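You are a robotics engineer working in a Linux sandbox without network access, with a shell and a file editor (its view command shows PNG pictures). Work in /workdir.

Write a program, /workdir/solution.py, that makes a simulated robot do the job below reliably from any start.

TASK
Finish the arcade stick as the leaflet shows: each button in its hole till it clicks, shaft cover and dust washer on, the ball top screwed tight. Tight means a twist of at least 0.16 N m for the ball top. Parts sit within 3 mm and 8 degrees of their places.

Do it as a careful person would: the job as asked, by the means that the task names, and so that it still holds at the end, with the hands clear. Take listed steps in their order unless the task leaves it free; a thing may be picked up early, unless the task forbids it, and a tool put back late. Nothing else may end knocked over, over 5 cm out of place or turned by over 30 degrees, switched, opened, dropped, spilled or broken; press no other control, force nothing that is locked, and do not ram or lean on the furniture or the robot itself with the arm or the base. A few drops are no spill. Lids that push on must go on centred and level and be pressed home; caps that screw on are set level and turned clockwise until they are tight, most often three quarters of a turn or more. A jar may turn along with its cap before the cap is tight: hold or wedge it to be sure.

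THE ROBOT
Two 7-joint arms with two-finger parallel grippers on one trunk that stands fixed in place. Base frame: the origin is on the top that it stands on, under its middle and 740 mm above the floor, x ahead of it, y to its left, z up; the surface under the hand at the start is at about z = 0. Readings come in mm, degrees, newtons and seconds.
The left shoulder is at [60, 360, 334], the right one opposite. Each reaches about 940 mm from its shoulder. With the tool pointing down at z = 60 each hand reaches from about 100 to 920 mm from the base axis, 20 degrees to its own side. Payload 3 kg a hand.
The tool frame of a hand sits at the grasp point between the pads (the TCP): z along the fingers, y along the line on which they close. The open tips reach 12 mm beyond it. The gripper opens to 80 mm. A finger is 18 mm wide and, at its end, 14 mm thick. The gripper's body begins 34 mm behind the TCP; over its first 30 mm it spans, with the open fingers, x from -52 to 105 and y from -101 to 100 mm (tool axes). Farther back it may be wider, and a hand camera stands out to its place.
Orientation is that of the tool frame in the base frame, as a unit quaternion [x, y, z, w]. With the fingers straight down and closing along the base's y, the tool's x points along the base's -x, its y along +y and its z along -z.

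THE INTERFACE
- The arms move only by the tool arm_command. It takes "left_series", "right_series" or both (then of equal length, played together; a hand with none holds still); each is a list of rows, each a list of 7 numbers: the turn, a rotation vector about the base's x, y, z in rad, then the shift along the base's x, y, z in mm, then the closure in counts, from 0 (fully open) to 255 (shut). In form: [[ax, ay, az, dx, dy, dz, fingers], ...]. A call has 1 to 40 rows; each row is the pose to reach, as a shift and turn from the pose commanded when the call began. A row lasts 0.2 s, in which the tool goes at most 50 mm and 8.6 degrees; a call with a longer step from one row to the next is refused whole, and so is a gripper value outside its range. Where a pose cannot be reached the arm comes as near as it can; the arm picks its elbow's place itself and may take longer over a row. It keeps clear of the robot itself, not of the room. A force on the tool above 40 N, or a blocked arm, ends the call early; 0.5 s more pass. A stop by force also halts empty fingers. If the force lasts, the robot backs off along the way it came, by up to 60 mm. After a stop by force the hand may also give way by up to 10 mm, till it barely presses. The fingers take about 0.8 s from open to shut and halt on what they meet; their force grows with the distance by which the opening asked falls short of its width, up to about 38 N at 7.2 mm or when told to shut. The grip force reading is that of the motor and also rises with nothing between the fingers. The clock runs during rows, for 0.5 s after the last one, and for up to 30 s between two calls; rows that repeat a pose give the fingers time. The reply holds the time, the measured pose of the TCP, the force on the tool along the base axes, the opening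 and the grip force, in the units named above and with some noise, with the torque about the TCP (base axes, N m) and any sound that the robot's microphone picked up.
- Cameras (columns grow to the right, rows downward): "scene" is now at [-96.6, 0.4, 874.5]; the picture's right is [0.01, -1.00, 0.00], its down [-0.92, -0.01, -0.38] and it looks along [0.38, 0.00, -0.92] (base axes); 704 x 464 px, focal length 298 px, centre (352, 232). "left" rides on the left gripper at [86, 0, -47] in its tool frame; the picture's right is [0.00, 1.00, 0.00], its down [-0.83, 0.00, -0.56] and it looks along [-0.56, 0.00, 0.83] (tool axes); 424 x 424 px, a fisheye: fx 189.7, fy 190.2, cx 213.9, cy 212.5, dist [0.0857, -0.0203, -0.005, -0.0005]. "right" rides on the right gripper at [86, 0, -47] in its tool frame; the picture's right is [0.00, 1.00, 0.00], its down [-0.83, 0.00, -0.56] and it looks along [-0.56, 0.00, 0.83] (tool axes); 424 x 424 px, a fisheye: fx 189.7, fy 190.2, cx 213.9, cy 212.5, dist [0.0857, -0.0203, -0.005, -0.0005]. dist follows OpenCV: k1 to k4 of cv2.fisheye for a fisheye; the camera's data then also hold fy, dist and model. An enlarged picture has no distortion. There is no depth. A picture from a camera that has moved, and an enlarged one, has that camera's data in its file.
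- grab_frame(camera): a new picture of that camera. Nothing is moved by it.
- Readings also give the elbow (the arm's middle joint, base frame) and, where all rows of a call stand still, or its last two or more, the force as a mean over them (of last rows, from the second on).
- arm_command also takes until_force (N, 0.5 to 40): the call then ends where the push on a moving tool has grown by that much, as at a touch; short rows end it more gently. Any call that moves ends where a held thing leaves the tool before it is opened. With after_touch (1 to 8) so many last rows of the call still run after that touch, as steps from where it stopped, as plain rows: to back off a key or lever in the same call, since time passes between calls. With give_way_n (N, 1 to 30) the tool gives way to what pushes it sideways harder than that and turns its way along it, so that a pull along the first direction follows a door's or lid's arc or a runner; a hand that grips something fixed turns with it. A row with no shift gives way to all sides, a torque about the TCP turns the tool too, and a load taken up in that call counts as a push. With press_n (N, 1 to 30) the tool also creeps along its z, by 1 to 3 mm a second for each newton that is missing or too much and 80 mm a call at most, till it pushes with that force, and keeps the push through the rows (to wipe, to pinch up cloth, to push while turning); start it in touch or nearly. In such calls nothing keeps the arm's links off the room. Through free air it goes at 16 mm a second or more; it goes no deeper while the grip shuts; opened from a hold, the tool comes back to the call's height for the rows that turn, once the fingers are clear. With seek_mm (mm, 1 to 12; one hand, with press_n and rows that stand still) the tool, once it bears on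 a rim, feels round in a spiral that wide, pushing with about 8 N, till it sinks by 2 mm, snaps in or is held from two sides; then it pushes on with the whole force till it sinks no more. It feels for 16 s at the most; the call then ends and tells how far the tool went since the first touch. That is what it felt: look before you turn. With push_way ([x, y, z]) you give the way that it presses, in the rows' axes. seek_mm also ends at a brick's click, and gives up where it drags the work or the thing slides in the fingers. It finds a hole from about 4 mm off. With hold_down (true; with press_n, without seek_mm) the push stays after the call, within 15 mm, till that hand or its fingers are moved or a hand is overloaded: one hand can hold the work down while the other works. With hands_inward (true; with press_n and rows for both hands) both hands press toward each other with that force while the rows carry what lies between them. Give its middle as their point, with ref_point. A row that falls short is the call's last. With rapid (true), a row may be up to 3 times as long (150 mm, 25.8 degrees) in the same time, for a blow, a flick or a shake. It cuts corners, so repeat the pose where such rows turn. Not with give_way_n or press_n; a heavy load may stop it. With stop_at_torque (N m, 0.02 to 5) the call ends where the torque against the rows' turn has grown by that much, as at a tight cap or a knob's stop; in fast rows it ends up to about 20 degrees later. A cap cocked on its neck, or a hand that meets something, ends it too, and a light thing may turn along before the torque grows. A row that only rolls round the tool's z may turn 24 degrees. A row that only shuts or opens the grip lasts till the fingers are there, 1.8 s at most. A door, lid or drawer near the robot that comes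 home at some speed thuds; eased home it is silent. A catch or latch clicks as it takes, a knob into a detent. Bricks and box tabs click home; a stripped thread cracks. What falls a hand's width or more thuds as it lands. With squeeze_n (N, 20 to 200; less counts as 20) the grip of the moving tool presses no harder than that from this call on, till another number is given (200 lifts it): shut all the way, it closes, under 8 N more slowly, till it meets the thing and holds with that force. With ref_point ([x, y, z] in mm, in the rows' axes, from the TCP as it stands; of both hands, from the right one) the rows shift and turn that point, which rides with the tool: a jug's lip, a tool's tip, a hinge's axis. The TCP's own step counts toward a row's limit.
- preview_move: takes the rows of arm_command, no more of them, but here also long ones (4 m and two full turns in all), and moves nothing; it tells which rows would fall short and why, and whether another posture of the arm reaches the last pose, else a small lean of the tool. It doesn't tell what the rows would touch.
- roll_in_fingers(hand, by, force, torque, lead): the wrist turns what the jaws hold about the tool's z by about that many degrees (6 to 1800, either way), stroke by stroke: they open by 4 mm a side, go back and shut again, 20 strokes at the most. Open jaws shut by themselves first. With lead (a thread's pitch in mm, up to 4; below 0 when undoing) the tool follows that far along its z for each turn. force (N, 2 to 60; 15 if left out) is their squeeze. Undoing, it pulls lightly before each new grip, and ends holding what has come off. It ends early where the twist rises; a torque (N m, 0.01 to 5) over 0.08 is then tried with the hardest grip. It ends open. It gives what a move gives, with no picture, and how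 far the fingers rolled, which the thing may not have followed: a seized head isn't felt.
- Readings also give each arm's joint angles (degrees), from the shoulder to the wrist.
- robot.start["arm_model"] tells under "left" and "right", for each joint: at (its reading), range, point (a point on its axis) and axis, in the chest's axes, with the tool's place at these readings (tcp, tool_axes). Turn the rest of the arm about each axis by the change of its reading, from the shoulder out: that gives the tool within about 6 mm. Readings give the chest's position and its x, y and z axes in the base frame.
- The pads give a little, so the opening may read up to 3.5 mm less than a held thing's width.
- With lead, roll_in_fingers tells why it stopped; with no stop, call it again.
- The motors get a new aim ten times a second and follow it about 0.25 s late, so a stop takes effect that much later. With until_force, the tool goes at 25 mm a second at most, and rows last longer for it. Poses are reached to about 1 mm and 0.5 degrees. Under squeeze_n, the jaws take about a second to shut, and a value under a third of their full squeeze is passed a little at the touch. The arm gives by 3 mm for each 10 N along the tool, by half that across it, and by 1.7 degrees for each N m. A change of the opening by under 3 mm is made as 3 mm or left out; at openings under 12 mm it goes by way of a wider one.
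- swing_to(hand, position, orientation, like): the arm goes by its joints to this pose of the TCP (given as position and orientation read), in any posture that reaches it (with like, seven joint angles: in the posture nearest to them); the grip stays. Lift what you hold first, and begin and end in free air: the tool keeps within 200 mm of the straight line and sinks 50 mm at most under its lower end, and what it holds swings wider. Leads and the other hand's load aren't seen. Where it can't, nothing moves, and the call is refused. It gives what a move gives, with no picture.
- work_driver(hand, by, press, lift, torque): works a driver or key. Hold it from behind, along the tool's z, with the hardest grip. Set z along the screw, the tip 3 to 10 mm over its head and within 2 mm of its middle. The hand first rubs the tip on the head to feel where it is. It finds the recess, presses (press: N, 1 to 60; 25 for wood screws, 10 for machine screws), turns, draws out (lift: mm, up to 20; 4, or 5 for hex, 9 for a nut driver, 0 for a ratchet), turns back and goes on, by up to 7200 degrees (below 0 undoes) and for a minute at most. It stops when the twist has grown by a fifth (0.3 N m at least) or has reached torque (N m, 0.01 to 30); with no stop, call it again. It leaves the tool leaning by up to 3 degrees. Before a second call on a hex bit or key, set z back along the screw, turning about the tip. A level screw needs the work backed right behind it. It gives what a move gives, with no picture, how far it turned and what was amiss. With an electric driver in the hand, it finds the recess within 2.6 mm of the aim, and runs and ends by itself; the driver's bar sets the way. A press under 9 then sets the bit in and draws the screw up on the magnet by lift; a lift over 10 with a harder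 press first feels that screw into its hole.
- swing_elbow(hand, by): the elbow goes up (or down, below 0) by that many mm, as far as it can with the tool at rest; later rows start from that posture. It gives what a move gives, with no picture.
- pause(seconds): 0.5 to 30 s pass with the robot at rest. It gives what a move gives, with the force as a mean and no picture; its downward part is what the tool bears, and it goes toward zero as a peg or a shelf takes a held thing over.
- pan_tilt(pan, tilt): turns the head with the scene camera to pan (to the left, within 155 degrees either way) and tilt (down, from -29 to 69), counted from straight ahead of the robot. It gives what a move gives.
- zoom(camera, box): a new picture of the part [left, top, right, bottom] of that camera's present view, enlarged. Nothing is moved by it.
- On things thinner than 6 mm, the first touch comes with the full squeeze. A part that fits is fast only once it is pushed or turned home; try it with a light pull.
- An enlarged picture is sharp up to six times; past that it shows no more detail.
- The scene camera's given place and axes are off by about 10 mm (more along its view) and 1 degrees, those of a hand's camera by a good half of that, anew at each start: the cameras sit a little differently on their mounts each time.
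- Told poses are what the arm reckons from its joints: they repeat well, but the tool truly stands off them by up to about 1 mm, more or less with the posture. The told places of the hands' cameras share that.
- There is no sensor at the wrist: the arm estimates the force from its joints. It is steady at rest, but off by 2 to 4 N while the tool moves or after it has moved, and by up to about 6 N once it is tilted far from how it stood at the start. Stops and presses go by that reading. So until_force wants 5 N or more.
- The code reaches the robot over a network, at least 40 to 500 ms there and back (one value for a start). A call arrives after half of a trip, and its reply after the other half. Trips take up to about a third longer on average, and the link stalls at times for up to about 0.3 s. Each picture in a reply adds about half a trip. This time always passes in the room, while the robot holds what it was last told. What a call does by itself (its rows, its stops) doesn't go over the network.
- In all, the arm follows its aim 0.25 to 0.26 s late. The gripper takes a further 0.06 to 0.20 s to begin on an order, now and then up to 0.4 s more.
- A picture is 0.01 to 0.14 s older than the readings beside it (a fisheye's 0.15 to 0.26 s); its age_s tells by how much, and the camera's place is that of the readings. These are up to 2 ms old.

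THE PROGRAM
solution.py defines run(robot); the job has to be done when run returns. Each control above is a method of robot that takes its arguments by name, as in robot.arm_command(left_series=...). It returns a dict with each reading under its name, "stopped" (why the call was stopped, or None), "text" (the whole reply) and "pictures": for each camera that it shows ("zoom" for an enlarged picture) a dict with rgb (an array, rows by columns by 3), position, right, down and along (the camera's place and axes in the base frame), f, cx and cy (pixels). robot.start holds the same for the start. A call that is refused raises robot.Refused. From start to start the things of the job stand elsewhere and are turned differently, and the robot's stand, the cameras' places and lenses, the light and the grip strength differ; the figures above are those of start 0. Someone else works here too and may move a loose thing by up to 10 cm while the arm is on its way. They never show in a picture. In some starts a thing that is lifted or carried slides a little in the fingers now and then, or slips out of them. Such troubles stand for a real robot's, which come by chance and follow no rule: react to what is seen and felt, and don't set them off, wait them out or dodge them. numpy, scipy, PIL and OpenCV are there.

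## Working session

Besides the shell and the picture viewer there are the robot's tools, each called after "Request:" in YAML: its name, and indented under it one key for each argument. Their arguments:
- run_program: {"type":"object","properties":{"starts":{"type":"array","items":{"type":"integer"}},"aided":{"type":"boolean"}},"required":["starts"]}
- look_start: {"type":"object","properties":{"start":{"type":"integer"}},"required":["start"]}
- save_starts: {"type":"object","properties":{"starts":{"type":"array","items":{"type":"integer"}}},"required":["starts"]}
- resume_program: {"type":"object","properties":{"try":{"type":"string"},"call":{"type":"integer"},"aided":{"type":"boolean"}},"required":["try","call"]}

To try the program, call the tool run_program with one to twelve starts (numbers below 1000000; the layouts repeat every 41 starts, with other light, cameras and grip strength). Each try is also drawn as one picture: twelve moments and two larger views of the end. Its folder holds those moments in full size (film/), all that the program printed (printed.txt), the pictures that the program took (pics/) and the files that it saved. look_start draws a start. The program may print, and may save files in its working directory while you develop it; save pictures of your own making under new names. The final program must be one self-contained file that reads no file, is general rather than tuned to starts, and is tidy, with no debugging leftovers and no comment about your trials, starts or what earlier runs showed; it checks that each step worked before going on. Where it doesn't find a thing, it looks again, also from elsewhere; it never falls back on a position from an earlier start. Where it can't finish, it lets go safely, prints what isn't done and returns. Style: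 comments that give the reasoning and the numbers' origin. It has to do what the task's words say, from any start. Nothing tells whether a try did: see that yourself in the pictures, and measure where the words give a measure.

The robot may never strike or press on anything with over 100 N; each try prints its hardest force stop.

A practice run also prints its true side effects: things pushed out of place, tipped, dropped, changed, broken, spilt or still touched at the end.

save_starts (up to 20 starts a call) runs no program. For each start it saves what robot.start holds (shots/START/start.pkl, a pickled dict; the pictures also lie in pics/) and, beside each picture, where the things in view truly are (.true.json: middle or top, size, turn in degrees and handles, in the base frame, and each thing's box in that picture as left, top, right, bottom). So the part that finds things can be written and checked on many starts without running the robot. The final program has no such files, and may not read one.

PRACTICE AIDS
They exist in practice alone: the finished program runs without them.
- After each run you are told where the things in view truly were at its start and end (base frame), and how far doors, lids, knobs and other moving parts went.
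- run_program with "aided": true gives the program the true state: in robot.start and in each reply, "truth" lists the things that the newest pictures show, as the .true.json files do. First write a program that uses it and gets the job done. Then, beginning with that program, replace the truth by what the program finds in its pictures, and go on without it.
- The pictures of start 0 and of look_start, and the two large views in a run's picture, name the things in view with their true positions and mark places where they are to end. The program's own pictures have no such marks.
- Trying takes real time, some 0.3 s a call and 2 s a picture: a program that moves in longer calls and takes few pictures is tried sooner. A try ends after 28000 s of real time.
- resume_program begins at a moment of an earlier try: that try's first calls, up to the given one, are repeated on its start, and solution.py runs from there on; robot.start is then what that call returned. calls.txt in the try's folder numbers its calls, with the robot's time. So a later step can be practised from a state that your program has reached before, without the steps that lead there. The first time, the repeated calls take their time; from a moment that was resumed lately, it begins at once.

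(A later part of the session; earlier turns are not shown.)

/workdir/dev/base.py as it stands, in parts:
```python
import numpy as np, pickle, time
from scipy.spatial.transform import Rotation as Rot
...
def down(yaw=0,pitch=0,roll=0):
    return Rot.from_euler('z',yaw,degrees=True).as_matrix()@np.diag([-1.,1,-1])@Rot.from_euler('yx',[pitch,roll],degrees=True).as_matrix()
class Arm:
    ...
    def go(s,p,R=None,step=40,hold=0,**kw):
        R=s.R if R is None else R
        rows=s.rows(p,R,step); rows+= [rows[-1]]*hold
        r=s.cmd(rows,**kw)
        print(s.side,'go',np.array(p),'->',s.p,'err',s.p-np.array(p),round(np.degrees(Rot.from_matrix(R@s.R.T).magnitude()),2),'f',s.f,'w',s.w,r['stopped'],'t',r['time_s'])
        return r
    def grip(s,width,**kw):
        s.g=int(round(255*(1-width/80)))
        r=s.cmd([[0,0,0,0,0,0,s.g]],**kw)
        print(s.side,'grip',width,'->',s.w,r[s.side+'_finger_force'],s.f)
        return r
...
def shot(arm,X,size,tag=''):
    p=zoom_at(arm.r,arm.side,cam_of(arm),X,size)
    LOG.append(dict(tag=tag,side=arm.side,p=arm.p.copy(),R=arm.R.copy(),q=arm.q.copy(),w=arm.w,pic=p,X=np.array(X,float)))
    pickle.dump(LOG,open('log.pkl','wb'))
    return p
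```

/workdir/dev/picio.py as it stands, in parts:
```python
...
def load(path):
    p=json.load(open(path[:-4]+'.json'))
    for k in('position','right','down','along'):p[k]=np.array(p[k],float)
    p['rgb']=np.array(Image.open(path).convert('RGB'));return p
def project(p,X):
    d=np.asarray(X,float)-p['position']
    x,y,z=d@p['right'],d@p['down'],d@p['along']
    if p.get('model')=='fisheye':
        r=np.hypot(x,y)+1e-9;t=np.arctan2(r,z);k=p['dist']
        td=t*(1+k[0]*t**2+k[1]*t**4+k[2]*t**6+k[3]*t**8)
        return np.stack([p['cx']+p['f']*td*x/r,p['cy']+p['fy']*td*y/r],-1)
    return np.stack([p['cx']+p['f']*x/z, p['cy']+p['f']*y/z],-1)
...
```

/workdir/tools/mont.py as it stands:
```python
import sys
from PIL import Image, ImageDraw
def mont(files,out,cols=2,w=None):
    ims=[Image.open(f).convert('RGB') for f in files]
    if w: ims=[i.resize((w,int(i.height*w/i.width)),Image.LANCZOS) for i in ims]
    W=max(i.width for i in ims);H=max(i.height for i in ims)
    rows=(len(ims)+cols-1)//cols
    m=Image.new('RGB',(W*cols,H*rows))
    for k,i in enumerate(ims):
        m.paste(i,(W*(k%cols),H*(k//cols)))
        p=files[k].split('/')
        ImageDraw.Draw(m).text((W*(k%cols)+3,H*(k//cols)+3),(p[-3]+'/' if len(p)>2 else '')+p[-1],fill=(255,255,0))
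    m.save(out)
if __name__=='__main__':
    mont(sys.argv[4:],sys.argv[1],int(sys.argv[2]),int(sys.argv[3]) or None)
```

View /workdir/pics/a.png

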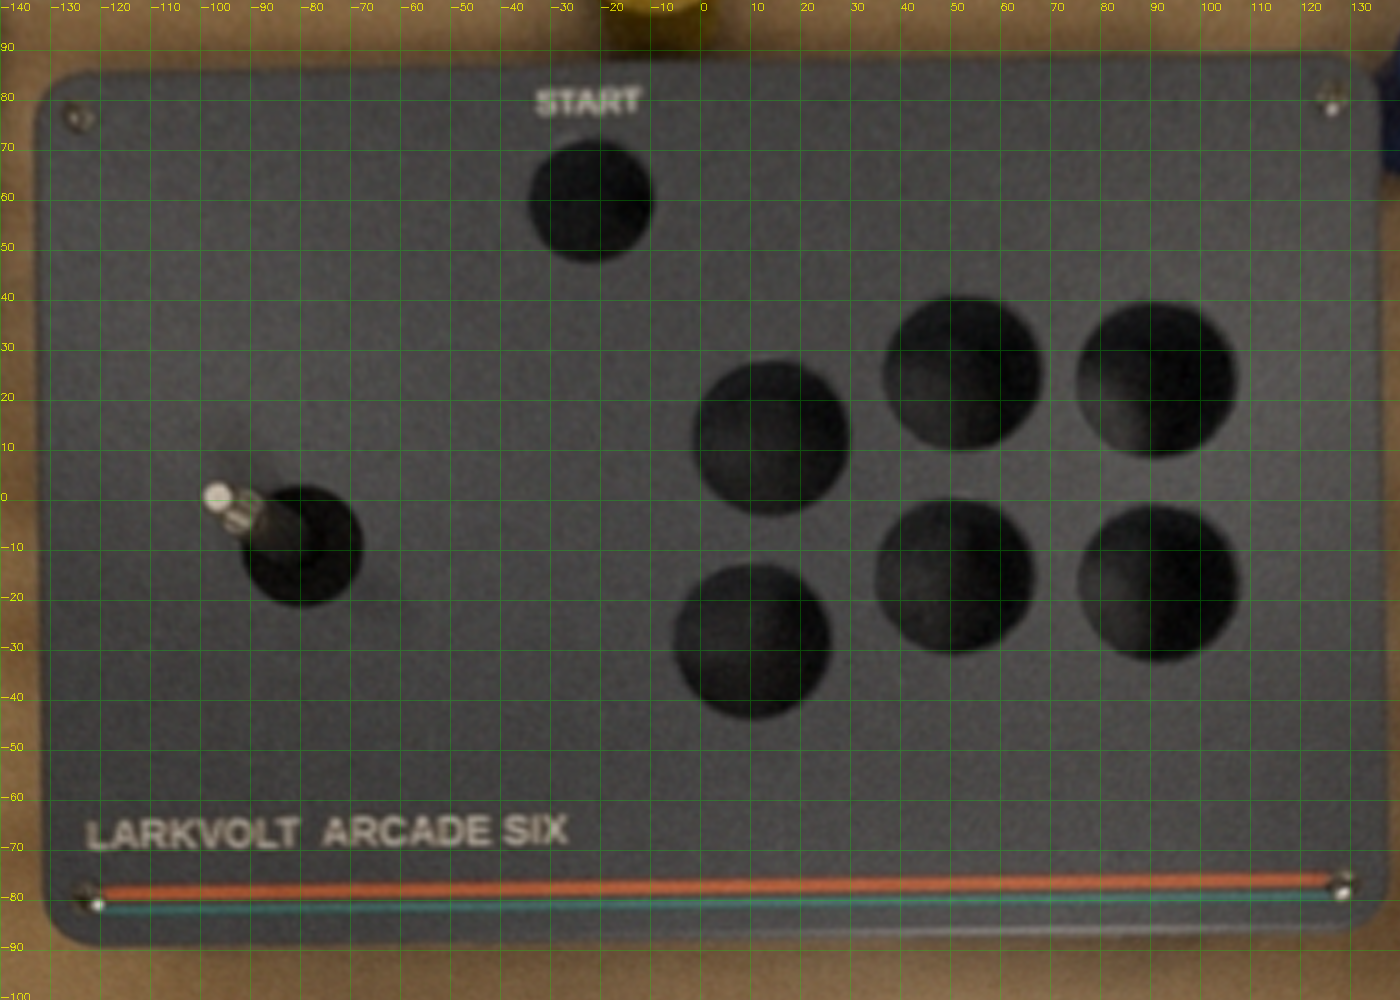

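Request:
run_program:
  starts: [4,5,7,11,16,18]
  aided: true

```text
start 4: the program ran to its end; ended at 0 s after 1 calls; force stops 0; side effects: none; picture: runs/008_start4/film.png
truly, at the start (base frame, mm): arcade stick case middle [171.0, -14.0, 45.0], turned 79.0 degrees; dust washer middle [345.0, 297.0, 23.0], turned -88.0 degrees; large blue button middle [324.0, 131.0, 14.0], turned 76.0 degrees; large yellow button middle [325.0, 50.0, 14.0], turned 10.0 degrees; large red button middle [322.0, -109.0, 14.0], turned 110.0 degrees; large green button middle [135.0, -224.0, 14.0], turned 160.0 degrees; large red button middle [464.0, -148.0, 14.0], turned -22.0 degrees; large blue button middle [318.0, -185.0, 14.0], turned -20.0 degrees; small orange button middle [433.0, 193.0, 14.0], turned 9.0 degrees; ball top middle [426.0, 65.0, 16.0], turned 87.0 degrees; arcade stick leaflet middle [583.0, 116.0, 133.0], turned -91.0 degrees; hard drive middle [408.0, 367.0, 54.0], turned -90.0 degrees; hard drive middle [408.0, 405.0, 54.0], turned -90.0 degrees; hard drive middle [408.0, 443.0, 54.0], turned -90.0 degrees; peg board middle [368.0, 276.0, 13.0], turned -88.0 degrees; hard drive middle [408.0, 481.0, 54.0], turned -90.0 degrees
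truly, at the end (base frame, mm): arcade stick case middle [171.0, -14.0, 45.0], turned 79.0 degrees; shaft cover middle [169.0, 202.0, 14.0], turned 120.0 degrees; dust washer middle [345.0, 297.0, 23.0], turned -88.0 degrees; large blue button middle [324.0, 131.0, 14.0], turned 76.0 degrees; large yellow button middle [325.0, 50.0, 14.0], turned 10.0 degrees; large red button middle [322.0, -109.0, 14.0], turned 110.0 degrees; large green button middle [135.0, -224.0, 14.0], turned 160.0 degrees; large red button middle [464.0, -148.0, 14.0], turned -22.0 degrees; large blue button middle [318.0, -185.0, 14.0], turned -20.0 degrees; small orange button middle [433.0, 193.0, 14.0], turned 9.0 degrees; ball top middle [426.0, 65.0, 16.0], turned 87.0 degrees; arcade stick leaflet middle [583.0, 116.0, 133.0], turned -91.0 degrees; hard drive middle [408.0, 367.0, 54.0], turned -90.0 degrees; hard drive middle [408.0, 405.0, 54.0], turned -90.0 degrees; hard drive middle [408.0, 443.0, 54.0], turned -90.0 degrees; peg board middle [368.0, 276.0, 13.0], turned -88.0 degrees

start 5: the program ran to its end; ended at 0 s after 1 calls; force stops 0; side effects: none; picture: runs/008_start5/film.png
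truly, at the start (base frame, mm): arcade stick case middle [320.0, -65.0, 45.0], turned -90.0 degrees; dust washer middle [343.0, 172.0, 23.0], turned -90.0 degrees; large blue button middle [282.0, -255.0, 14.0], turned -14.0 degrees; large yellow button middle [157.0, 252.0, 14.0], turned -13.0 degrees; large red button middle [387.0, -257.0, 14.0], turned 131.0 degrees; large green button middle [449.0, -54.0, 14.0], turned 108.0 degrees; large red button middle [101.0, -160.0, 14.0], turned 45.0 degrees; large blue button middle [366.0, -334.0, 14.0], turned 149.0 degrees; small orange button middle [204.0, 115.0, 14.0], turned -151.0 degrees; ball top middle [195.0, -155.0, 16.0], turned -78.0 degrees; arcade stick leaflet middle [601.0, -24.0, 133.0], turned -90.0 degrees; hard drive middle [408.0, 267.0, 54.0], turned -90.0 degrees; hard drive middle [408.0, 305.0, 54.0], turned -90.0 degrees; peg board middle [365.0, 150.0, 13.0], turned -90.0 degrees; hard drive middle [408.0, 343.0, 54.0], turned -90.0 degrees; antenna middle [334.0, 261.0, 47.0], turned -90.0 degrees
truly, at the end (base frame, mm): arcade stick case middle [320.0, -65.0, 45.0], turned -90.0 degrees; shaft cover middle [189.0, -2.0, 14.0], turned -114.0 degrees; dust washer middle [343.0, 172.0, 23.0], turned -90.0 degrees; large blue button middle [282.0, -255.0, 14.0], turned -14.0 degrees; large yellow button middle [157.0, 252.0, 14.0], turned -13.0 degrees; large red button middle [387.0, -257.0, 14.0], turned 131.0 degrees; large green button middle [449.0, -54.0, 14.0], turned 108.0 degrees; large red button middle [101.0, -160.0, 14.0], turned 45.0 degrees; large blue button middle [366.0, -334.0, 14.0], turned 149.0 degrees; small orange button middle [204.0, 115.0, 14.0], turned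 -151.0 degrees; ball top middle [195.0, -155.0, 16.0], turned -78.0 degrees; arcade stick leaflet middle [601.0, -24.0, 133.0], turned -90.0 degrees; hard drive middle [408.0, 267.0, 54.0], turned -90.0 degrees; hard drive middle [408.0, 305.0, 54.0], turned -90.0 degrees; peg board middle [365.0, 150.0, 13.0], turned -90.0 degrees; hard drive middle [408.0, 343.0, 54.0], turned -90.0 degrees

start 7: the program ran to its end; ended at 0 s after 1 calls; force stops 0; side effects: none; picture: runs/008_start7/film.png
truly, at the start (base frame, mm): arcade stick case middle [320.0, -65.0, 45.0], turned -90.0 degrees; dust washer middle [358.0, 196.0, 23.0], turned -97.0 degrees; large blue button middle [399.0, -291.0, 14.0], turned -168.0 degrees; large yellow button middle [127.0, -108.0, 14.0], turned -166.0 degrees; large red button middle [147.0, -263.0, 14.0], turned 7.0 degrees; large green button middle [234.0, -255.0, 14.0], turned 43.0 degrees; large red button middle [339.0, -295.0, 14.0], turned -46.0 degrees; large blue button middle [466.0, -110.0, 14.0], turned 106.0 degrees; small orange button middle [192.0, -97.0, 14.0], turned -67.0 degrees; ball top middle [141.0, 20.0, 16.0], turned -59.0 degrees; arcade stick leaflet middle [607.0, -46.0, 133.0], turned -92.0 degrees; hard drive middle [408.0, 267.0, 54.0], turned -90.0 degrees; peg board middle [377.0, 172.0, 13.0], turned -97.0 degrees; hard drive middle [408.0, 305.0, 54.0], turned -90.0 degrees; antenna middle [334.0, 261.0, 47.0], turned -90.0 degrees; hard drive middle [408.0, 343.0, 54.0], turned -90.0 degrees
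truly, at the end (base frame, mm): arcade stick case middle [320.0, -65.0, 45.0], turned -90.0 degrees; shaft cover middle [237.0, 176.0, 14.0], turned -133.0 degrees; dust washer middle [358.0, 196.0, 23.0], turned -97.0 degrees; large blue button middle [399.0, -291.0, 14.0], turned -168.0 degrees; large yellow button middle [127.0, -108.0, 14.0], turned -166.0 degrees; large red button middle [147.0, -263.0, 14.0], turned 7.0 degrees; large green button middle [234.0, -255.0, 14.0], turned 43.0 degrees; large red button middle [339.0, -295.0, 14.0], turned -46.0 degrees; large blue button middle [466.0, -110.0, 14.0], turned 106.0 degrees; small orange button middle [192.0, -97.0, 14.0], turned -67.0 degrees; ball top middle [141.0, 20.0, 16.0], turned -59.0 degrees; arcade stick leaflet middle [607.0, -46.0, 133.0], turned -92.0 degrees; hard drive middle [408.0, 267.0, 54.0], turned -90.0 degrees; peg board middle [377.0, 172.0, 13.0], turned -97.0 degrees; hard drive middle [408.0, 305.0, 54.0], turned -90.0 degrees; antenna middle [334.0, 261.0, 47.0], turned -90.0 degrees

start 11: the program ran to its end; ended at 1 s after 1 calls; force stops 0; side effects: none; picture: runs/008_start11/film.png
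truly, at the start (base frame, mm): arcade stick case middle [312.0, 42.0, 45.0], turned -89.0 degrees; dust washer middle [319.0, 290.0, 23.0], turned -94.0 degrees; large blue button middle [155.0, -21.0, 14.0], turned -171.0 degrees; large yellow button middle [166.0, 197.0, 14.0], turned 122.0 degrees; large red button middle [444.0, -293.0, 14.0], turned -83.0 degrees; large green button middle [400.0, -207.0, 14.0], turned -131.0 degrees; large red button middle [231.0, -192.0, 14.0], turned -178.0 degrees; large blue button middle [167.0, -156.0, 14.0], turned -104.0 degrees; small orange button middle [463.0, -70.0, 14.0], turned 118.0 degrees; ball top middle [444.0, 105.0, 16.0], turned -143.0 degrees; hard drive middle [408.0, 367.0, 54.0], turned -90.0 degrees; hard drive middle [408.0, 405.0, 54.0], turned -90.0 degrees; hard drive middle [408.0, 443.0, 54.0], turned -90.0 degrees; hard drive middle [408.0, 481.0, 54.0], turned -90.0 degrees; arcade stick leaflet middle [604.0, -12.0, 133.0], turned -89.0 degrees; antenna middle [334.0, 361.0, 47.0], turned -90.0 degrees
truly, at the end (base frame, mm): arcade stick case middle [312.0, 42.0, 45.0], turned -89.0 degrees; dust washer middle [319.0, 290.0, 23.0], turned -94.0 degrees; large blue button middle [155.0, -21.0, 14.0], turned -171.0 degrees; large yellow button middle [166.0, 197.0, 14.0], turned 122.0 degrees; large red button middle [444.0, -293.0, 14.0], turned -83.0 degrees; large green button middle [400.0, -207.0, 14.0], turned -131.0 degrees; large red button middle [231.0, -192.0, 14.0], turned -178.0 degrees; large blue button middle [167.0, -156.0, 14.0], turned -104.0 degrees; small orange button middle [463.0, -70.0, 14.0], turned 118.0 degrees; ball top middle [444.0, 105.0, 16.0],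 turned -143.0 degrees; hard drive middle [408.0, 367.0, 54.0], turned -90.0 degrees; hard drive middle [408.0, 405.0, 54.0], turned -90.0 degrees; hard drive middle [408.0, 443.0, 54.0], turned -90.0 degrees; hard drive middle [408.0, 481.0, 54.0], turned -90.0 degrees; arcade stick leaflet middle [604.0, -12.0, 133.0], turned -89.0 degrees; antenna middle [334.0, 361.0, 47.0], turned -90.0 degrees

start 16: the program ran to its end; ended at 0 s after 1 calls; force stops 0; side effects: none; picture: runs/008_start16/film.png
truly, at the start (base frame, mm): arcade stick case middle [298.0, 38.0, 45.0], turned -88.0 degrees; dust washer middle [319.0, 285.0, 23.0], turned -82.0 degrees; large blue button middle [123.0, -37.0, 14.0], turned 122.0 degrees; large yellow button middle [223.0, 257.0, 14.0], turned 2.0 degrees; large red button middle [431.0, 119.0, 14.0], turned 43.0 degrees; large green button middle [226.0, -252.0, 14.0], turned -159.0 degrees; large red button middle [412.0, -326.0, 14.0], turned -160.0 degrees; large blue button middle [395.0, -135.0, 14.0], turned 0.0 degrees; small orange button middle [445.0, 185.0, 14.0], turned 138.0 degrees; ball top middle [453.0, 289.0, 16.0], turned -17.0 degrees; hard drive middle [408.0, 367.0, 54.0], turned -90.0 degrees; hard drive middle [408.0, 405.0, 54.0], turned -90.0 degrees; hard drive middle [408.0, 443.0, 54.0], turned -90.0 degrees; arcade stick leaflet middle [604.0, 80.0, 133.0], turned -90.0 degrees; hard drive middle [408.0, 481.0, 54.0], turned -90.0 degrees; antenna middle [334.0, 399.0, 47.0], turned -90.0 degrees
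truly, at the end (base frame, mm): arcade stick case middle [298.0, 38.0, 45.0], turned -88.0 degrees; shaft cover middle [254.0, 205.0, 14.0], turned 136.0 degrees; dust washer middle [319.0, 285.0, 23.0], turned -82.0 degrees; large blue button middle [123.0, -37.0, 14.0], turned 122.0 degrees; large yellow button middle [223.0, 257.0, 14.0], turned 2.0 degrees; large red button middle [431.0, 119.0, 14.0], turned 43.0 degrees; large green button middle [226.0, -252.0, 14.0], turned -159.0 degrees; large red button middle [412.0, -326.0, 14.0], turned -160.0 degrees; large blue button middle [395.0, -135.0, 14.0], turned 0.0 degrees; small orange button middle [445.0, 185.0, 14.0], turned 138.0 degrees; ball top middle [453.0, 289.0, 16.0], turned -17.0 degrees; hard drive middle [408.0, 367.0, 54.0], turned -90.0 degrees; hard drive middle [408.0, 405.0, 54.0], turned -90.0 degrees; hard drive middle [408.0, 443.0, 54.0], turned -90.0 degrees; arcade stick leaflet middle [604.0, 80.0, 133.0], turned -90.0 degrees; hard drive middle [408.0, 481.0, 54.0], turned -90.0 degrees

start 18: the program ran to its end; ended at 0 s after 1 calls; force stops 0; side effects: none; picture: runs/008_start18/film.png
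truly, at the start (base frame, mm): arcade stick case middle [271.0, -80.0, 45.0], turned -91.0 degrees; dust washer middle [268.0, 170.0, 23.0], turned -77.0 degrees; large blue button middle [263.0, -271.0, 14.0], turned 106.0 degrees; large yellow button middle [158.0, 128.0, 14.0], turned -124.0 degrees; large red button middle [101.0, -26.0, 14.0], turned 72.0 degrees; large green button middle [50.0, -183.0, 14.0], turned -165.0 degrees; large red button middle [349.0, -279.0, 14.0], turned 102.0 degrees; large blue button middle [131.0, -180.0, 14.0], turned -144.0 degrees; small orange button middle [389.0, 98.0, 14.0], turned -110.0 degrees; ball top middle [396.0, 240.0, 15.0], turned 145.0 degrees; arcade stick leaflet middle [526.0, -65.0, 133.0], turned -92.0 degrees; hard drive middle [358.0, 317.0, 54.0], turned -90.0 degrees; hard drive middle [358.0, 355.0, 54.0], turned -90.0 degrees; hard drive middle [358.0, 393.0, 54.0], turned -90.0 degrees; peg board middle [295.0, 153.0, 13.0], turned -77.0 degrees; antenna middle [284.0, 311.0, 47.0], turned -90.0 degrees
truly, at the end (base frame, mm): arcade stick case middle [271.0, -80.0, 45.0], turned -91.0 degrees; shaft cover middle [175.0, 248.0, 14.0], turned 4.0 degrees; dust washer middle [268.0, 170.0, 23.0], turned -77.0 degrees; large blue button middle [263.0, -271.0, 14.0], turned 106.0 degrees; large yellow button middle [158.0, 128.0, 14.0], turned -124.0 degrees; large red button middle [101.0, -26.0, 14.0], turned 72.0 degrees; large green button middle [50.0, -183.0, 14.0], turned -165.0 degrees; large red button middle [349.0, -279.0, 14.0], turned 102.0 degrees; large blue button middle [131.0, -180.0, 14.0], turned -144.0 degrees; small orange button middle [389.0, 98.0, 14.0], turned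 -110.0 degrees; ball top middle [396.0, 240.0, 15.0], turned 145.0 degrees; arcade stick leaflet middle [526.0, -65.0, 133.0], turned -92.0 degrees; hard drive middle [358.0, 317.0, 54.0], turned -90.0 degrees; hard drive middle [358.0, 355.0, 54.0], turned -90.0 degrees; hard drive middle [358.0, 393.0, 54.0], turned -90.0 degrees; peg board middle [295.0, 153.0, 13.0], turned -77.0 degrees
```

```bash
cd /workdir; ls runs | tail -6; python3 tools/mont.py pics/a.png 2 0 runs/009*/pics/*zoom.png runs/008*/pics/*zoom.png 2>/dev/null || python3 tools/mont.py pics/a.png 2 0 $(ls -d runs/* | tail -6 | sed 's#$#/pics/001_zoom.png#')
```

```text
008_start11
008_start16
008_start18
008_start4
008_start5
008_start7
```

View /workdir/pics/a.png

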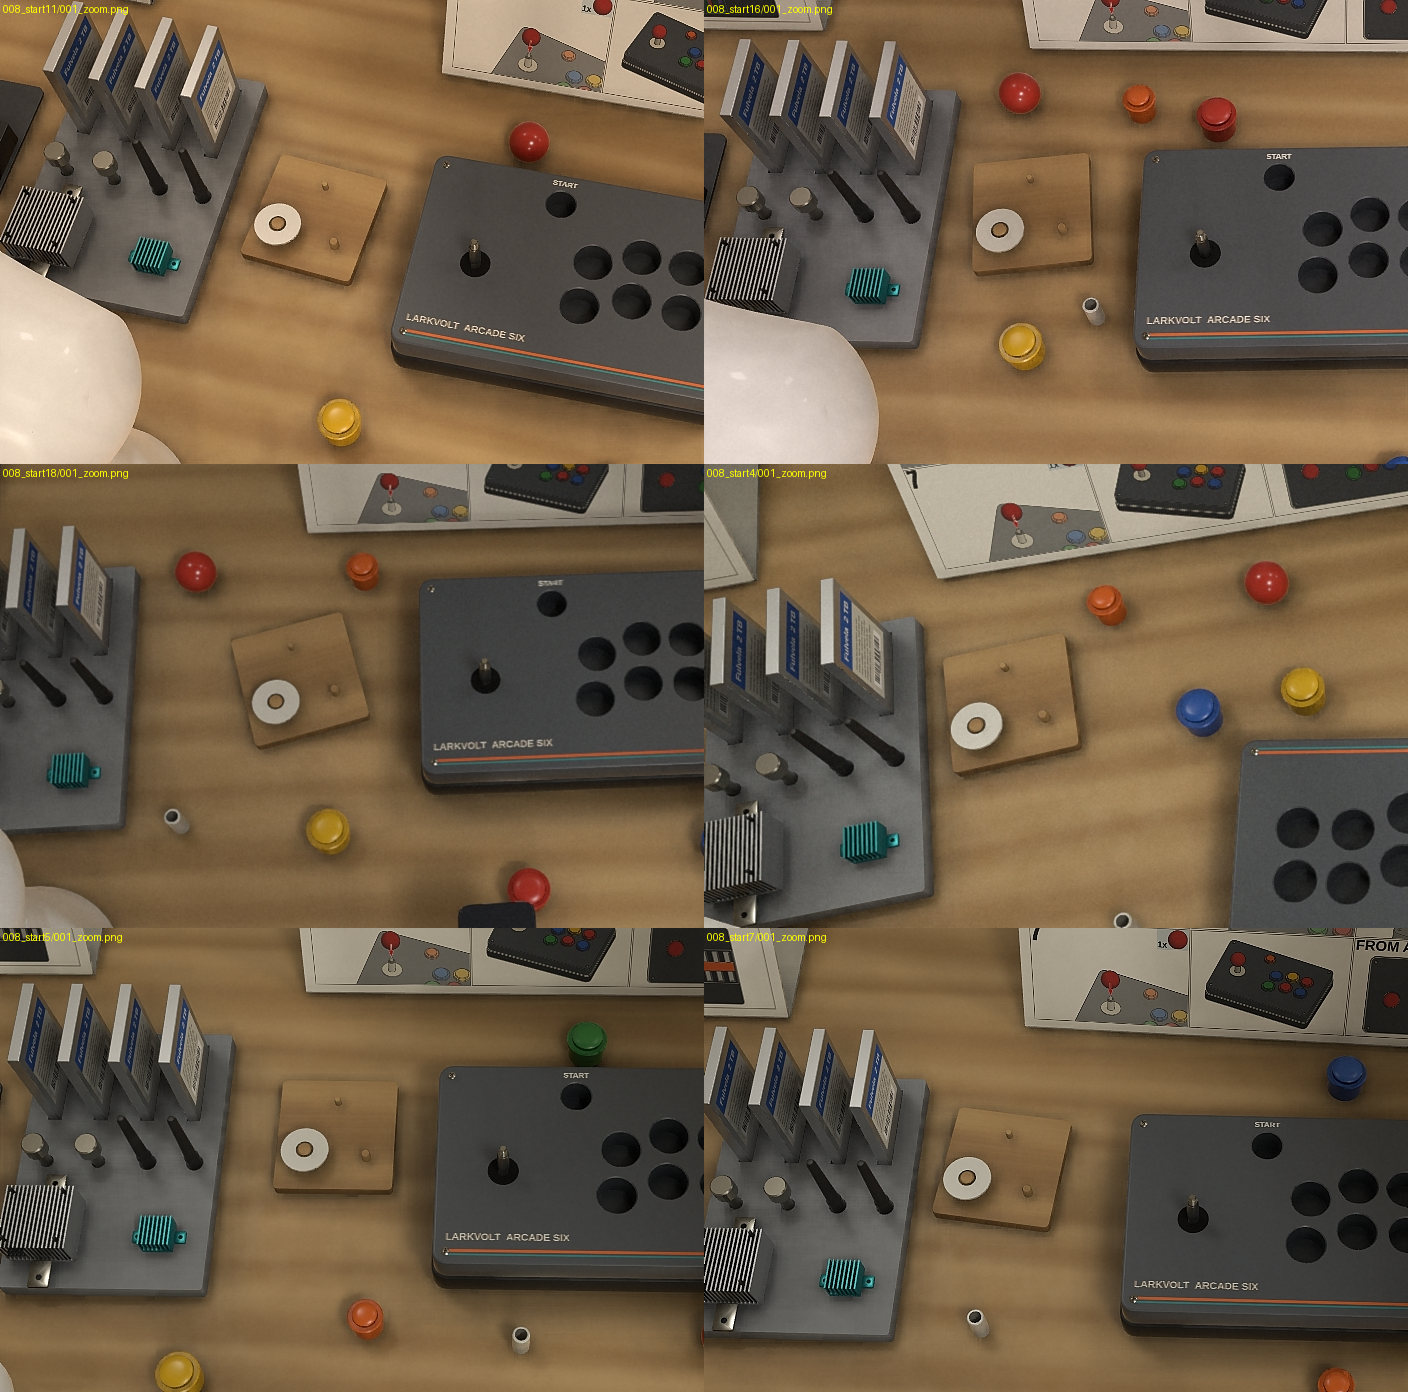

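```bash
cd /workdir; cat > dev/ba1.py <<'EOF'
import sys,pickle;sys.path.insert(0,'dev')
from picio import *
from scipy.spatial.transform import Rotation as Rot
from scipy.optimize import least_squares
from scipy.ndimage import map_coordinates,gaussian_filter1d
np.set_printoptions(precision=2,suppress=True,linewidth=200)
L=[e for e in pickle.load(open('runs/007_start0/log.pkl','rb')) if e['tag'] in('case','holes')]
H=np.array([(-81,-8),(-22,60),(13,12),(51,24),(90,22),(9,-28),(49,-16),(90,-18.)]);RAD=np.array([12,12.5]+[15.5]*6)
def world(uv,z): return np.stack([320+uv[...,1],-15-uv[...,0],z+0*uv[...,0]],-1)
def cam(e,x):
    p=dict(e['pic']);R=e['R'];dR=R@Rot.from_rotvec(x[3:6]/100).as_matrix()@R.T
    p['position']=p['position']+R@x[:3]
    for k in('right','down','along'):p[k]=dR@p[k]
    return p
def hit(p,uv,z):
    d=(uv[:,:1]-p['cx'])/p['f']*p['right']+(uv[:,1:]-p['cy'])/p['f']*p['down']+p['along']
    return p['position']+d*((z-p['position'][2])/d[:,2:])
def rim(p,c,r,win):
    g=np.log(p['rgb'].mean(2)+8)
    a=np.linspace(0,2*np.pi,48,endpoint=False);rs=np.arange(r-win,r+win,.1)
    X=c+np.stack([np.cos(a)[:,None]*rs,np.sin(a)[:,None]*rs,0*a[:,None]*rs],-1)
    uv=project(p,X)
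    if uv.min()<2 or uv.max()>422:return None
    g=p['rgb'].mean(2)
    v=map_coordinates(g,[uv[...,1]-.5,uv[...,0]-.5],order=3)
    d=gaussian_filter1d(v,3,axis=1,order=1)
    k=d.argmax(1)
    return uv[np.arange(48),k]
x={'left':np.zeros(6),'right':np.zeros(6)};z=52.5
for it,win in enumerate((7,3,2,2)):
    obs=[]
    for i,e in enumerate(L):
        p=cam(e,x[e['side']])
        for j in range(8):
            uv=rim(p,world(H[j],z),RAD[j],win)
            if uv is not None: obs.append((i,j,uv))
    def unpack(v): return {'left':v[:6],'right':v[6:12]},v[12:28].reshape(8,2),v[28:36],v[36]
    def res(v,split=False):
        x,H,RAD,z=unpack(v);o=[]
        cams=[cam(e,x[e['side']]) for e in L]
        for i,j,uv in obs:
            X=hit(cams[i],uv,z)-world(H[j],z)
            o.append(np.linalg.norm(X,axis=1)-RAD[j])
        return o if split else np.concatenate(o+[v[:12]*.01])
    s=least_squares(res,np.r_[x['left'],x['right'],H.ravel(),RAD,z],loss='soft_l1',f_scale=.3)
    x,H,RAD,z=unpack(s.x);print(it,np.median(abs(s.fun)),x,z)
print(H,RAD)
# per-view residual translation
for i,e in enumerate(L):
    def r2(t):
        p=cam(e,x[e['side']]);p['position']=p['position']+t
        return np.concatenate([np.linalg.norm(hit(p,uv,z)-world(H[j],z),axis=1)-RAD[j] for k,j,uv in obs if k==i])
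    s=least_squares(r2,np.zeros(3),loss='soft_l1',f_scale=.2)
    print(e['side'],e['tag'],e['p'],s.x,np.median(abs(s.fun)).round(2),len(s.fun)//48)
pickle.dump((x,H,RAD,z),open('dev/ba1.pkl','wb'))
EOF
python3 dev/ba1.py
```

```text
0 0.3455097706077259 {'left': array([-3.54,  2.97, -1.87, -0.25,  0.1 ,  0.64]), 'right': array([-4.88,  1.31,  8.57, -0.81, -0.28,  0.82])} 51.62313080408415
1 0.2724097163348418 {'left': array([-2.11,  2.3 , -2.45, -0.77, -0.54,  0.85]), 'right': array([-4.87,  1.34,  9.15, -0.79, -0.35,  0.77])} 51.17875746634986
2 0.2890121476850913 {'left': array([-2.11,  2.28, -2.42, -0.78, -0.54,  0.85]), 'right': array([-4.85,  1.34,  9.17, -0.78, -0.36,  0.76])} 51.12918090253426
3 0.28968752012060683 {'left': array([-2.1 ,  2.29, -2.41, -0.77, -0.55,  0.85]), 'right': array([-4.84,  1.34,  9.18, -0.78, -0.36,  0.75])} 51.12379507282824
[[-78.51  -7.68]
 [-22.06  58.09]
 [ 11.98  11.94]
 [ 48.85  23.96]
 [ 85.76  22.  ]
 [  8.06 -27.02]
 [ 46.91 -15.05]
 [ 85.76 -16.95]] [11.74 11.94 15.05 15.06 15.04 15.12 15.15 15.06]
right case [350.  -15.4 228.9] [-0.15  0.31  0.13] 0.15 8
right holes [350.  -15.4 228.9] [ 0.26  0.28 -0.32] 0.15 6
right case [328.6 -15.1 201.1] [ 0.16 -0.16  0.03] 0.15 8
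right holes [328.6 -15.1 201.1] [ 0.5  -0.16 -0.77] 0.18 6
right case [335.   10.6 228.1] [ 0.02  0.06 -0.11] 0.14 8
right holes [335.   10.6 228.1] [ 0.15  0.28 -0.21] 0.2 6
right case [305.4  10.8 227.9] [ 0.49 -0.1  -0.13] 0.2 8
right holes [305.4  10.8 227.9] [0.42 0.08 0.35] 0.25 6
right case [290.8  -9.6 228.1] [ 0.27  0.02 -0.1 ] 0.18 8
right holes [290.8  -9.6 228.1] [0.3  0.12 0.46] 0.34 6
right case [320.    7.9 280.2] [0.07 0.14 0.11] 0.18 8
right holes [320.    7.9 280.2] [ 0.05  0.32 -0.11] 0.23 6
right case [315.6 -15.  137.8] [ 0.17 -0.06 -0.41] 0.38 8
right holes [315.6 -15.  137.8] [ 0.6   0.16 -0.2 ] 0.17 6
right case [338.9 -37.7 228. ] [-0.16  0.34 -0.02] 0.2 8
right holes [338.9 -37.7 228. ] [ 0.04  0.14 -0.25] 0.17 5
left case [349.2 -14.8 228.2] [-0.1  -0.24  0.67] 0.14 8
left holes [349.2 -14.8 228.2] [ 0.11 -0.09  0.35] 0.16 6
left case [328.  -13.8 200.9] [-1.02  0.86 -0.43] 0.1 8
left holes [328.  -13.8 200.9] [-0.5   0.46 -0.57] 0.15 6
left case [335.3 -40.9 228.4] [-0.29 -0.01 -0.02] 0.15 8
left holes [335.3 -40.9 228.4] [-0.02 -0.47 -0.12] 0.12 5
left case [304.7 -40.3 228. ] [-0.14 -0.29 -0.04] 0.15 8
left holes [304.7 -40.3 228. ] [-0.07 -0.87 -0.76] 0.19 6
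left case [291.5 -20.6 227.8] [-0.04 -0.33 -0.11] 0.16 8
left holes [291.5 -20.6 227.8] [ 0.01 -0.48 -0.02] 0.37 6
left case [319.6 -38.3 280.8] [-0.38  0.06  0.46] 0.13 8
left holes [319.6 -38.3 280.8] [-0.11 -0.28 -0.69] 0.17 6
left case [316.5 -14.5 137.2] [-0.33 -0.41 -0.01] 0.35 8
left holes [316.5 -14.5 137.2] [ 0.05 -0.14  0.13] 0.16 6
left case [338.8   7.2 227.9] [-0.25 -0.08  0.02] 0.17 8
left holes [338.8   7.2 227.9] [-0.22  0.04  0.64] 0.19 6
```

```bash
cd /workdir; cat > dev/prof.py <<'EOF'
import sys,pickle;sys.path.insert(0,'dev')
from picio import *
from scipy.spatial.transform import Rotation as Rot
x,H,RAD,z=pickle.load(open('dev/ba1.pkl','rb'))
def cam(e,x):
    p=dict(e['pic']);R=e['R'];dR=R@Rot.from_rotvec(x[3:6]/100).as_matrix()@R.T
    p['position']=p['position']+R@x[:3]
    for k in('right','down','along'):p[k]=dR@p[k]
    return p
def draw(p,c,circ,s=2):
    im=cv2.resize(p['rgb'],None,fx=s,fy=s,interpolation=cv2.INTER_CUBIC)
    a=np.linspace(0,2*np.pi,40)
    for r,z in circ:
        uv=project(p,np.stack([c[0]+r*np.cos(a),c[1]+r*np.sin(a),z+0*a],-1))*s
        for u,v in uv: cv2.circle(im,(int(u),int(v)),1,(0,255,0),-1)
    return im
if __name__=='__main__':
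    L={e['tag']:e for e in pickle.load(open('runs/007_start0/log.pkl','rb'))}
    P={k:cam(e,x[e['side']]) for k,e in L.items()}
    a=draw(P['shaft'],(312.3,63.4),[(12,51.2),(4.5,51.2),(4.5,79),(3,79),(3,88),(2,89)])
    b=draw(P['button'],(170,7),[(14.75,0),(16.5,20),(16.5,23),(12.3,27.5),(12.3,23)])
    c=draw(P['cover'],(296,224),[(6.5,0),(6.5,27),(4.8,27)])
    d=draw(P['washer'],(387,227),[(19,24),(19,22),(6.9,24),(5.5,26)])
    Image.fromarray(np.vstack([np.hstack([a,b]),np.hstack([c,d])])).save('pics/a.png')
EOF
python3 dev/prof.py
```

```text
(no output)
```

View /workdir/pics/a.png

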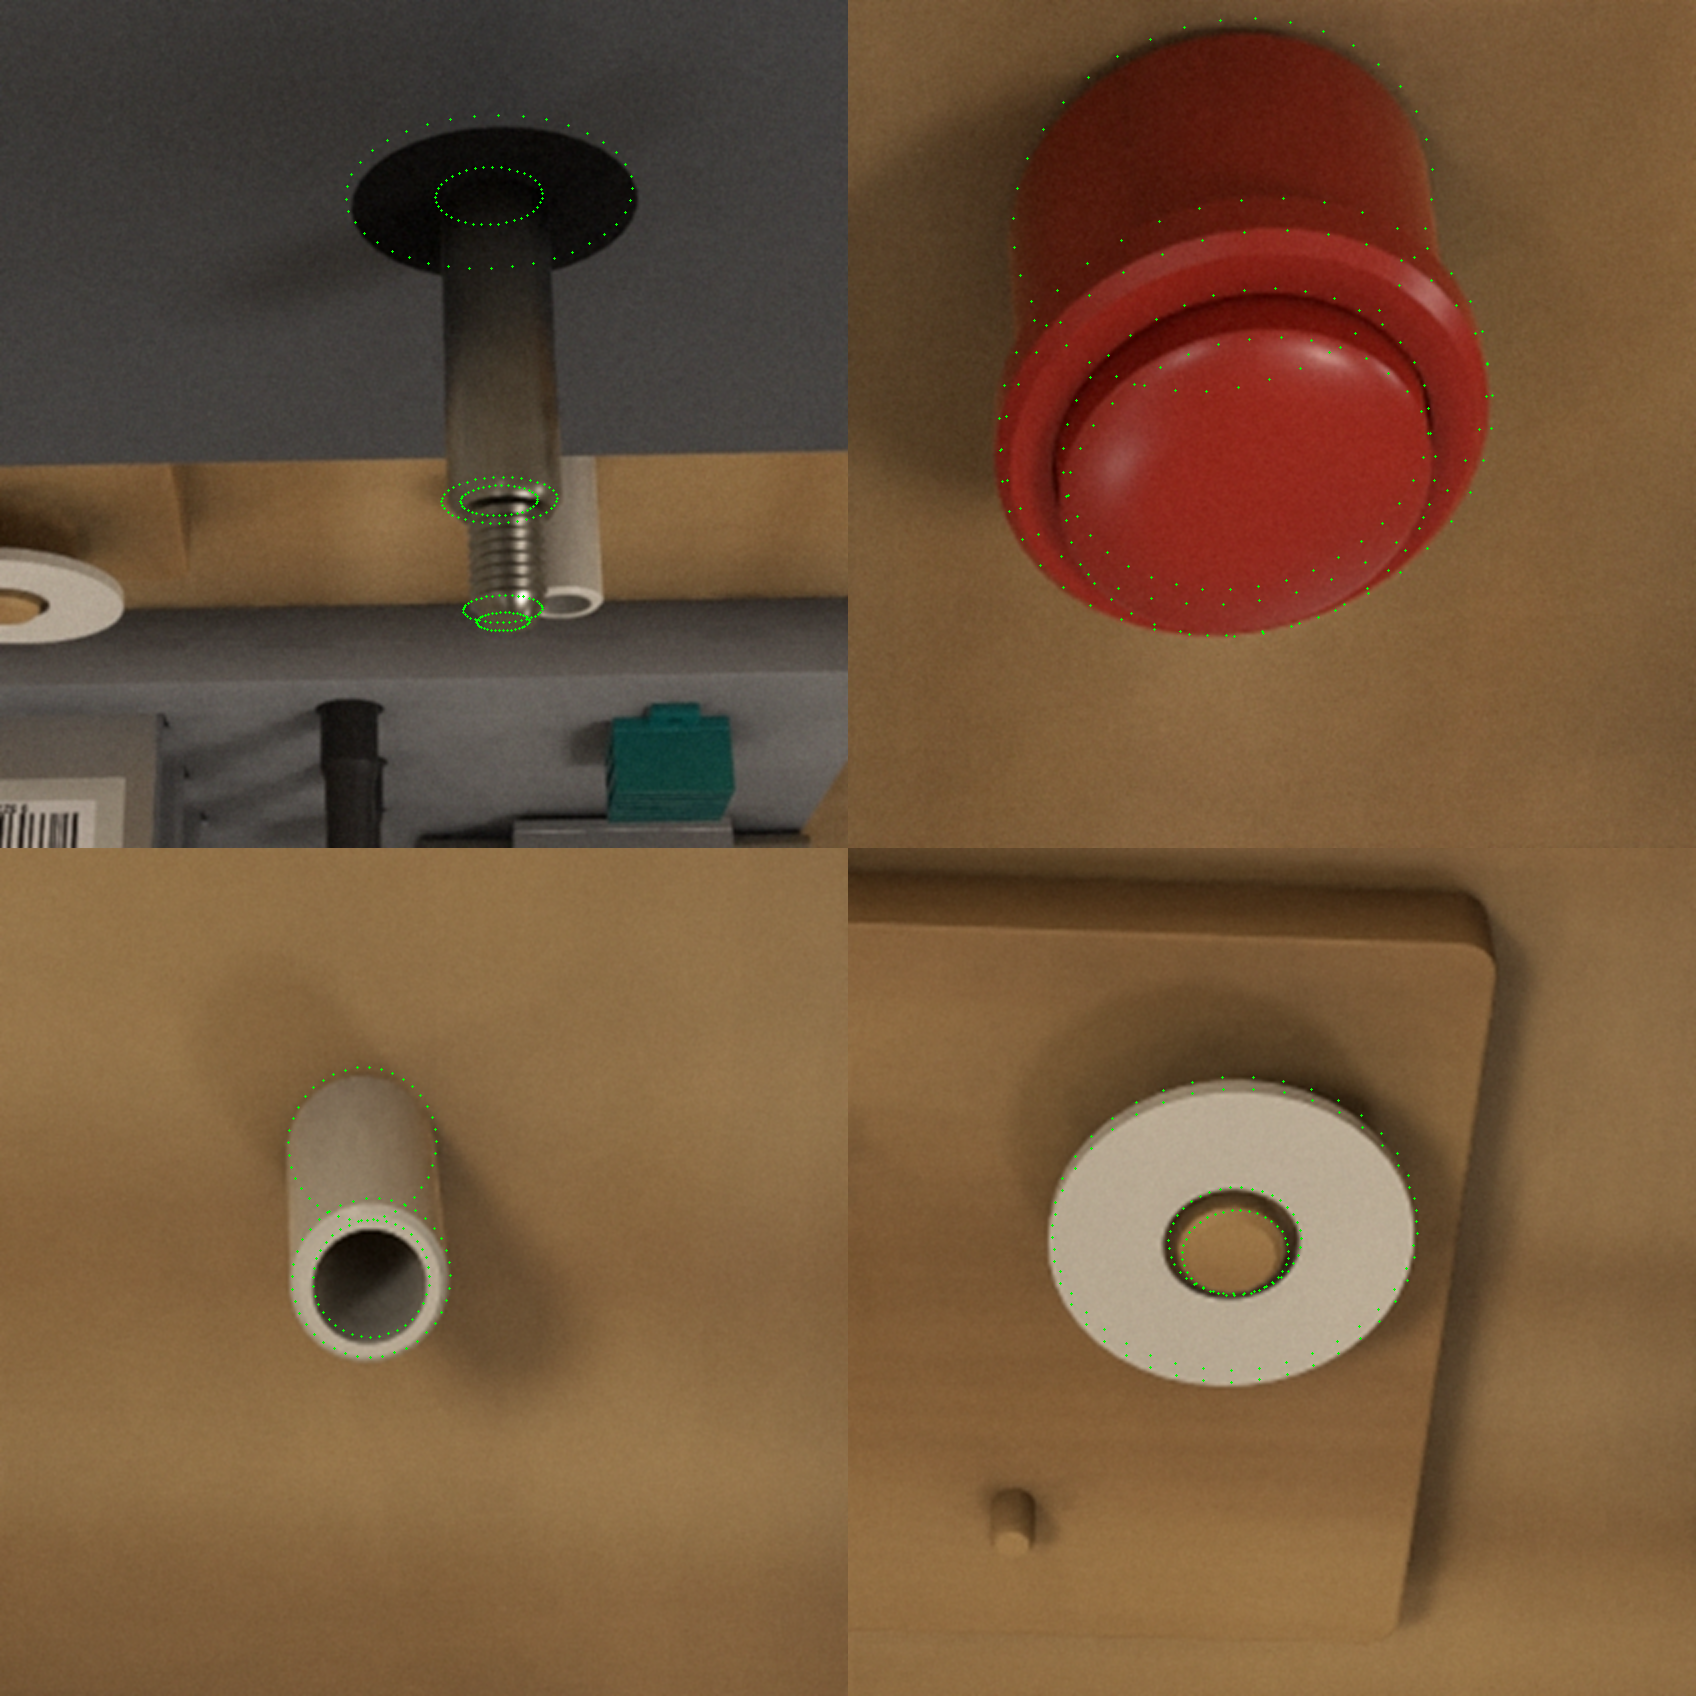

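```bash
cd /workdir; python3 - <<'EOF'
s=open('dev/base.py').read()
s=s.replace("import numpy as np, pickle, time","import numpy as np, pickle, time, builtins\n_f=open('log.txt','w')\ndef print(*a): builtins.print(*a,file=_f,flush=True)\ndef extra(r): return ' | '.join(l for l in r['text'].split('\\n') if not l.startswith(('left_','right_','time_s','chest','head','stops so','left joints','right joints')))")
s=s.replace("r['stopped'],'t',r['time_s'])","extra(r),'t',r['time_s'])").replace("r[s.side+'_finger_force'],s.f)","r[s.side+'_finger_force'],s.f,extra(r))")
open('dev/base.py','w').write(s)
EOF
cat dev/base.py > solution.py; cat >> solution.py <<'EOF'
def W(u,v): return np.array([320+v,-15-u,0.])
def Z(p,z): return np.array([p[0],p[1],z],float)
def run(robot):
    L=Arm(robot,'left');R=Arm(robot,'right')
    L.go([450,380,350],down(0))
    for b,h,off in (([310,-309],W(86,22),0),([450,-5],W(49,24),1.0),([421,-183],W(12,12),2.0)):
        R.go(Z(b,300) if R.p[2]>250 else Z(b,120),down(0));R.grip(50)
        R.go(Z(b,60),hold=1);R.go(Z(b,30),step=10,hold=2)
        R.grip(0);shot(R,R.p+[0,0,-10],70,'held')
        R.go(Z(b,110));R.go(Z(h,110));shot(R,R.p+[0,0,-25],90,'held')
        h2=h+[off,0,0]
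        R.go(Z(h2,86),step=10,hold=2);R.go(Z(h2,86),hold=2);shot(R,R.p+[0,0,-25],70,'over')
        for z in (82,80,78,76,74):
            R.go(Z(h2,z),step=1,hold=2)
        shot(R,R.p+[0,0,-25],70,'in')
        R.grip(42)
        R.go(Z(h,100));shot(R,Z(h,58),70,'released')
        R.grip(0)
        R.go(Z(h,86),hold=1)
        for z in np.arange(84,62,-2):
            R.go(Z(h,z),step=1,hold=2)
            if R.f[2]>28 or R.last['stopped']:break
        R.go(Z(h,100));shot(R,Z(h,58),70,'pressed')
EOF
```

```text
(no output)
```

Request:
run_program:
  starts: [0]
  aided: true

```text
start 0: the program ran to its end; ended at 117 s after 98 calls; force stops 2, the hardest at 44 N; side effects: stick button is still touched; picture: runs/009_start0/film.png
truly, at the start (base frame, mm): arcade stick case middle [320.0, -15.0, 45.0], turned -90.0 degrees; shaft cover middle [296.0, 224.0, 14.0], turned -127.0 degrees; dust washer middle [387.0, 227.0, 23.0], turned -93.0 degrees; large blue button middle [421.0, -183.0, 14.0], turned 77.0 degrees; large yellow button middle [450.0, -5.0, 14.0], turned -53.0 degrees; large red button middle [310.0, -309.0, 14.0], turned 80.0 degrees; large green button middle [100.0, -134.0, 14.0], turned -18.0 degrees; large red button middle [170.0, 7.0, 14.0], turned 39.0 degrees; large blue button middle [254.0, -249.0, 14.0], turned 54.0 degrees; small orange button middle [84.0, 91.0, 14.0], turned 175.0 degrees; ball top middle [170.0, 98.0, 16.0], turned 23.0 degrees; arcade stick leaflet middle [597.0, -45.0, 133.0], turned -87.0 degrees; hard drive middle [408.0, 317.0, 54.0], turned -90.0 degrees; hard drive middle [408.0, 355.0, 54.0], turned -90.0 degrees; hard drive middle [408.0, 393.0, 54.0], turned -90.0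 degrees; hard drive middle [408.0, 431.0, 54.0], turned -90.0 degrees
truly, at the end (base frame, mm): arcade stick case middle [320.0, -15.0, 45.0], turned -90.0 degrees; shaft cover middle [296.0, 224.0, 14.0], turned -127.0 degrees; dust washer middle [387.0, 227.0, 23.0], turned -93.0 degrees; large blue button middle [329.0, -26.0, 61.0], turned 77.0 degrees; large yellow button middle [344.0, -64.0, 47.0], turned -52.0 degrees; large red button middle [310.0, -309.0, 14.0], turned 80.0 degrees; large red button middle [170.0, 7.0, 14.0], turned 39.0 degrees; large blue button middle [254.0, -249.0, 14.0], turned 54.0 degrees; small orange button middle [84.0, 91.0, 14.0], turned 175.0 degrees; ball top middle [170.0, 98.0, 16.0], turned 23.0 degrees; arcade stick leaflet middle [597.0, -45.0, 133.0], turned -87.0 degrees; peg board middle [408.0, 204.0, 13.0], turned -93.0 degrees; hard drive middle [408.0, 393.0, 54.0], turned -90.0 degrees; hard drive middle [408.0, 355.0, 54.0], turned -90.0 degrees; hard drive middle [408.0, 431.0, 54.0], turned -90.0 degrees; hard drive middle [408.0, 317.0, 54.0], turned -90.0 degrees
```

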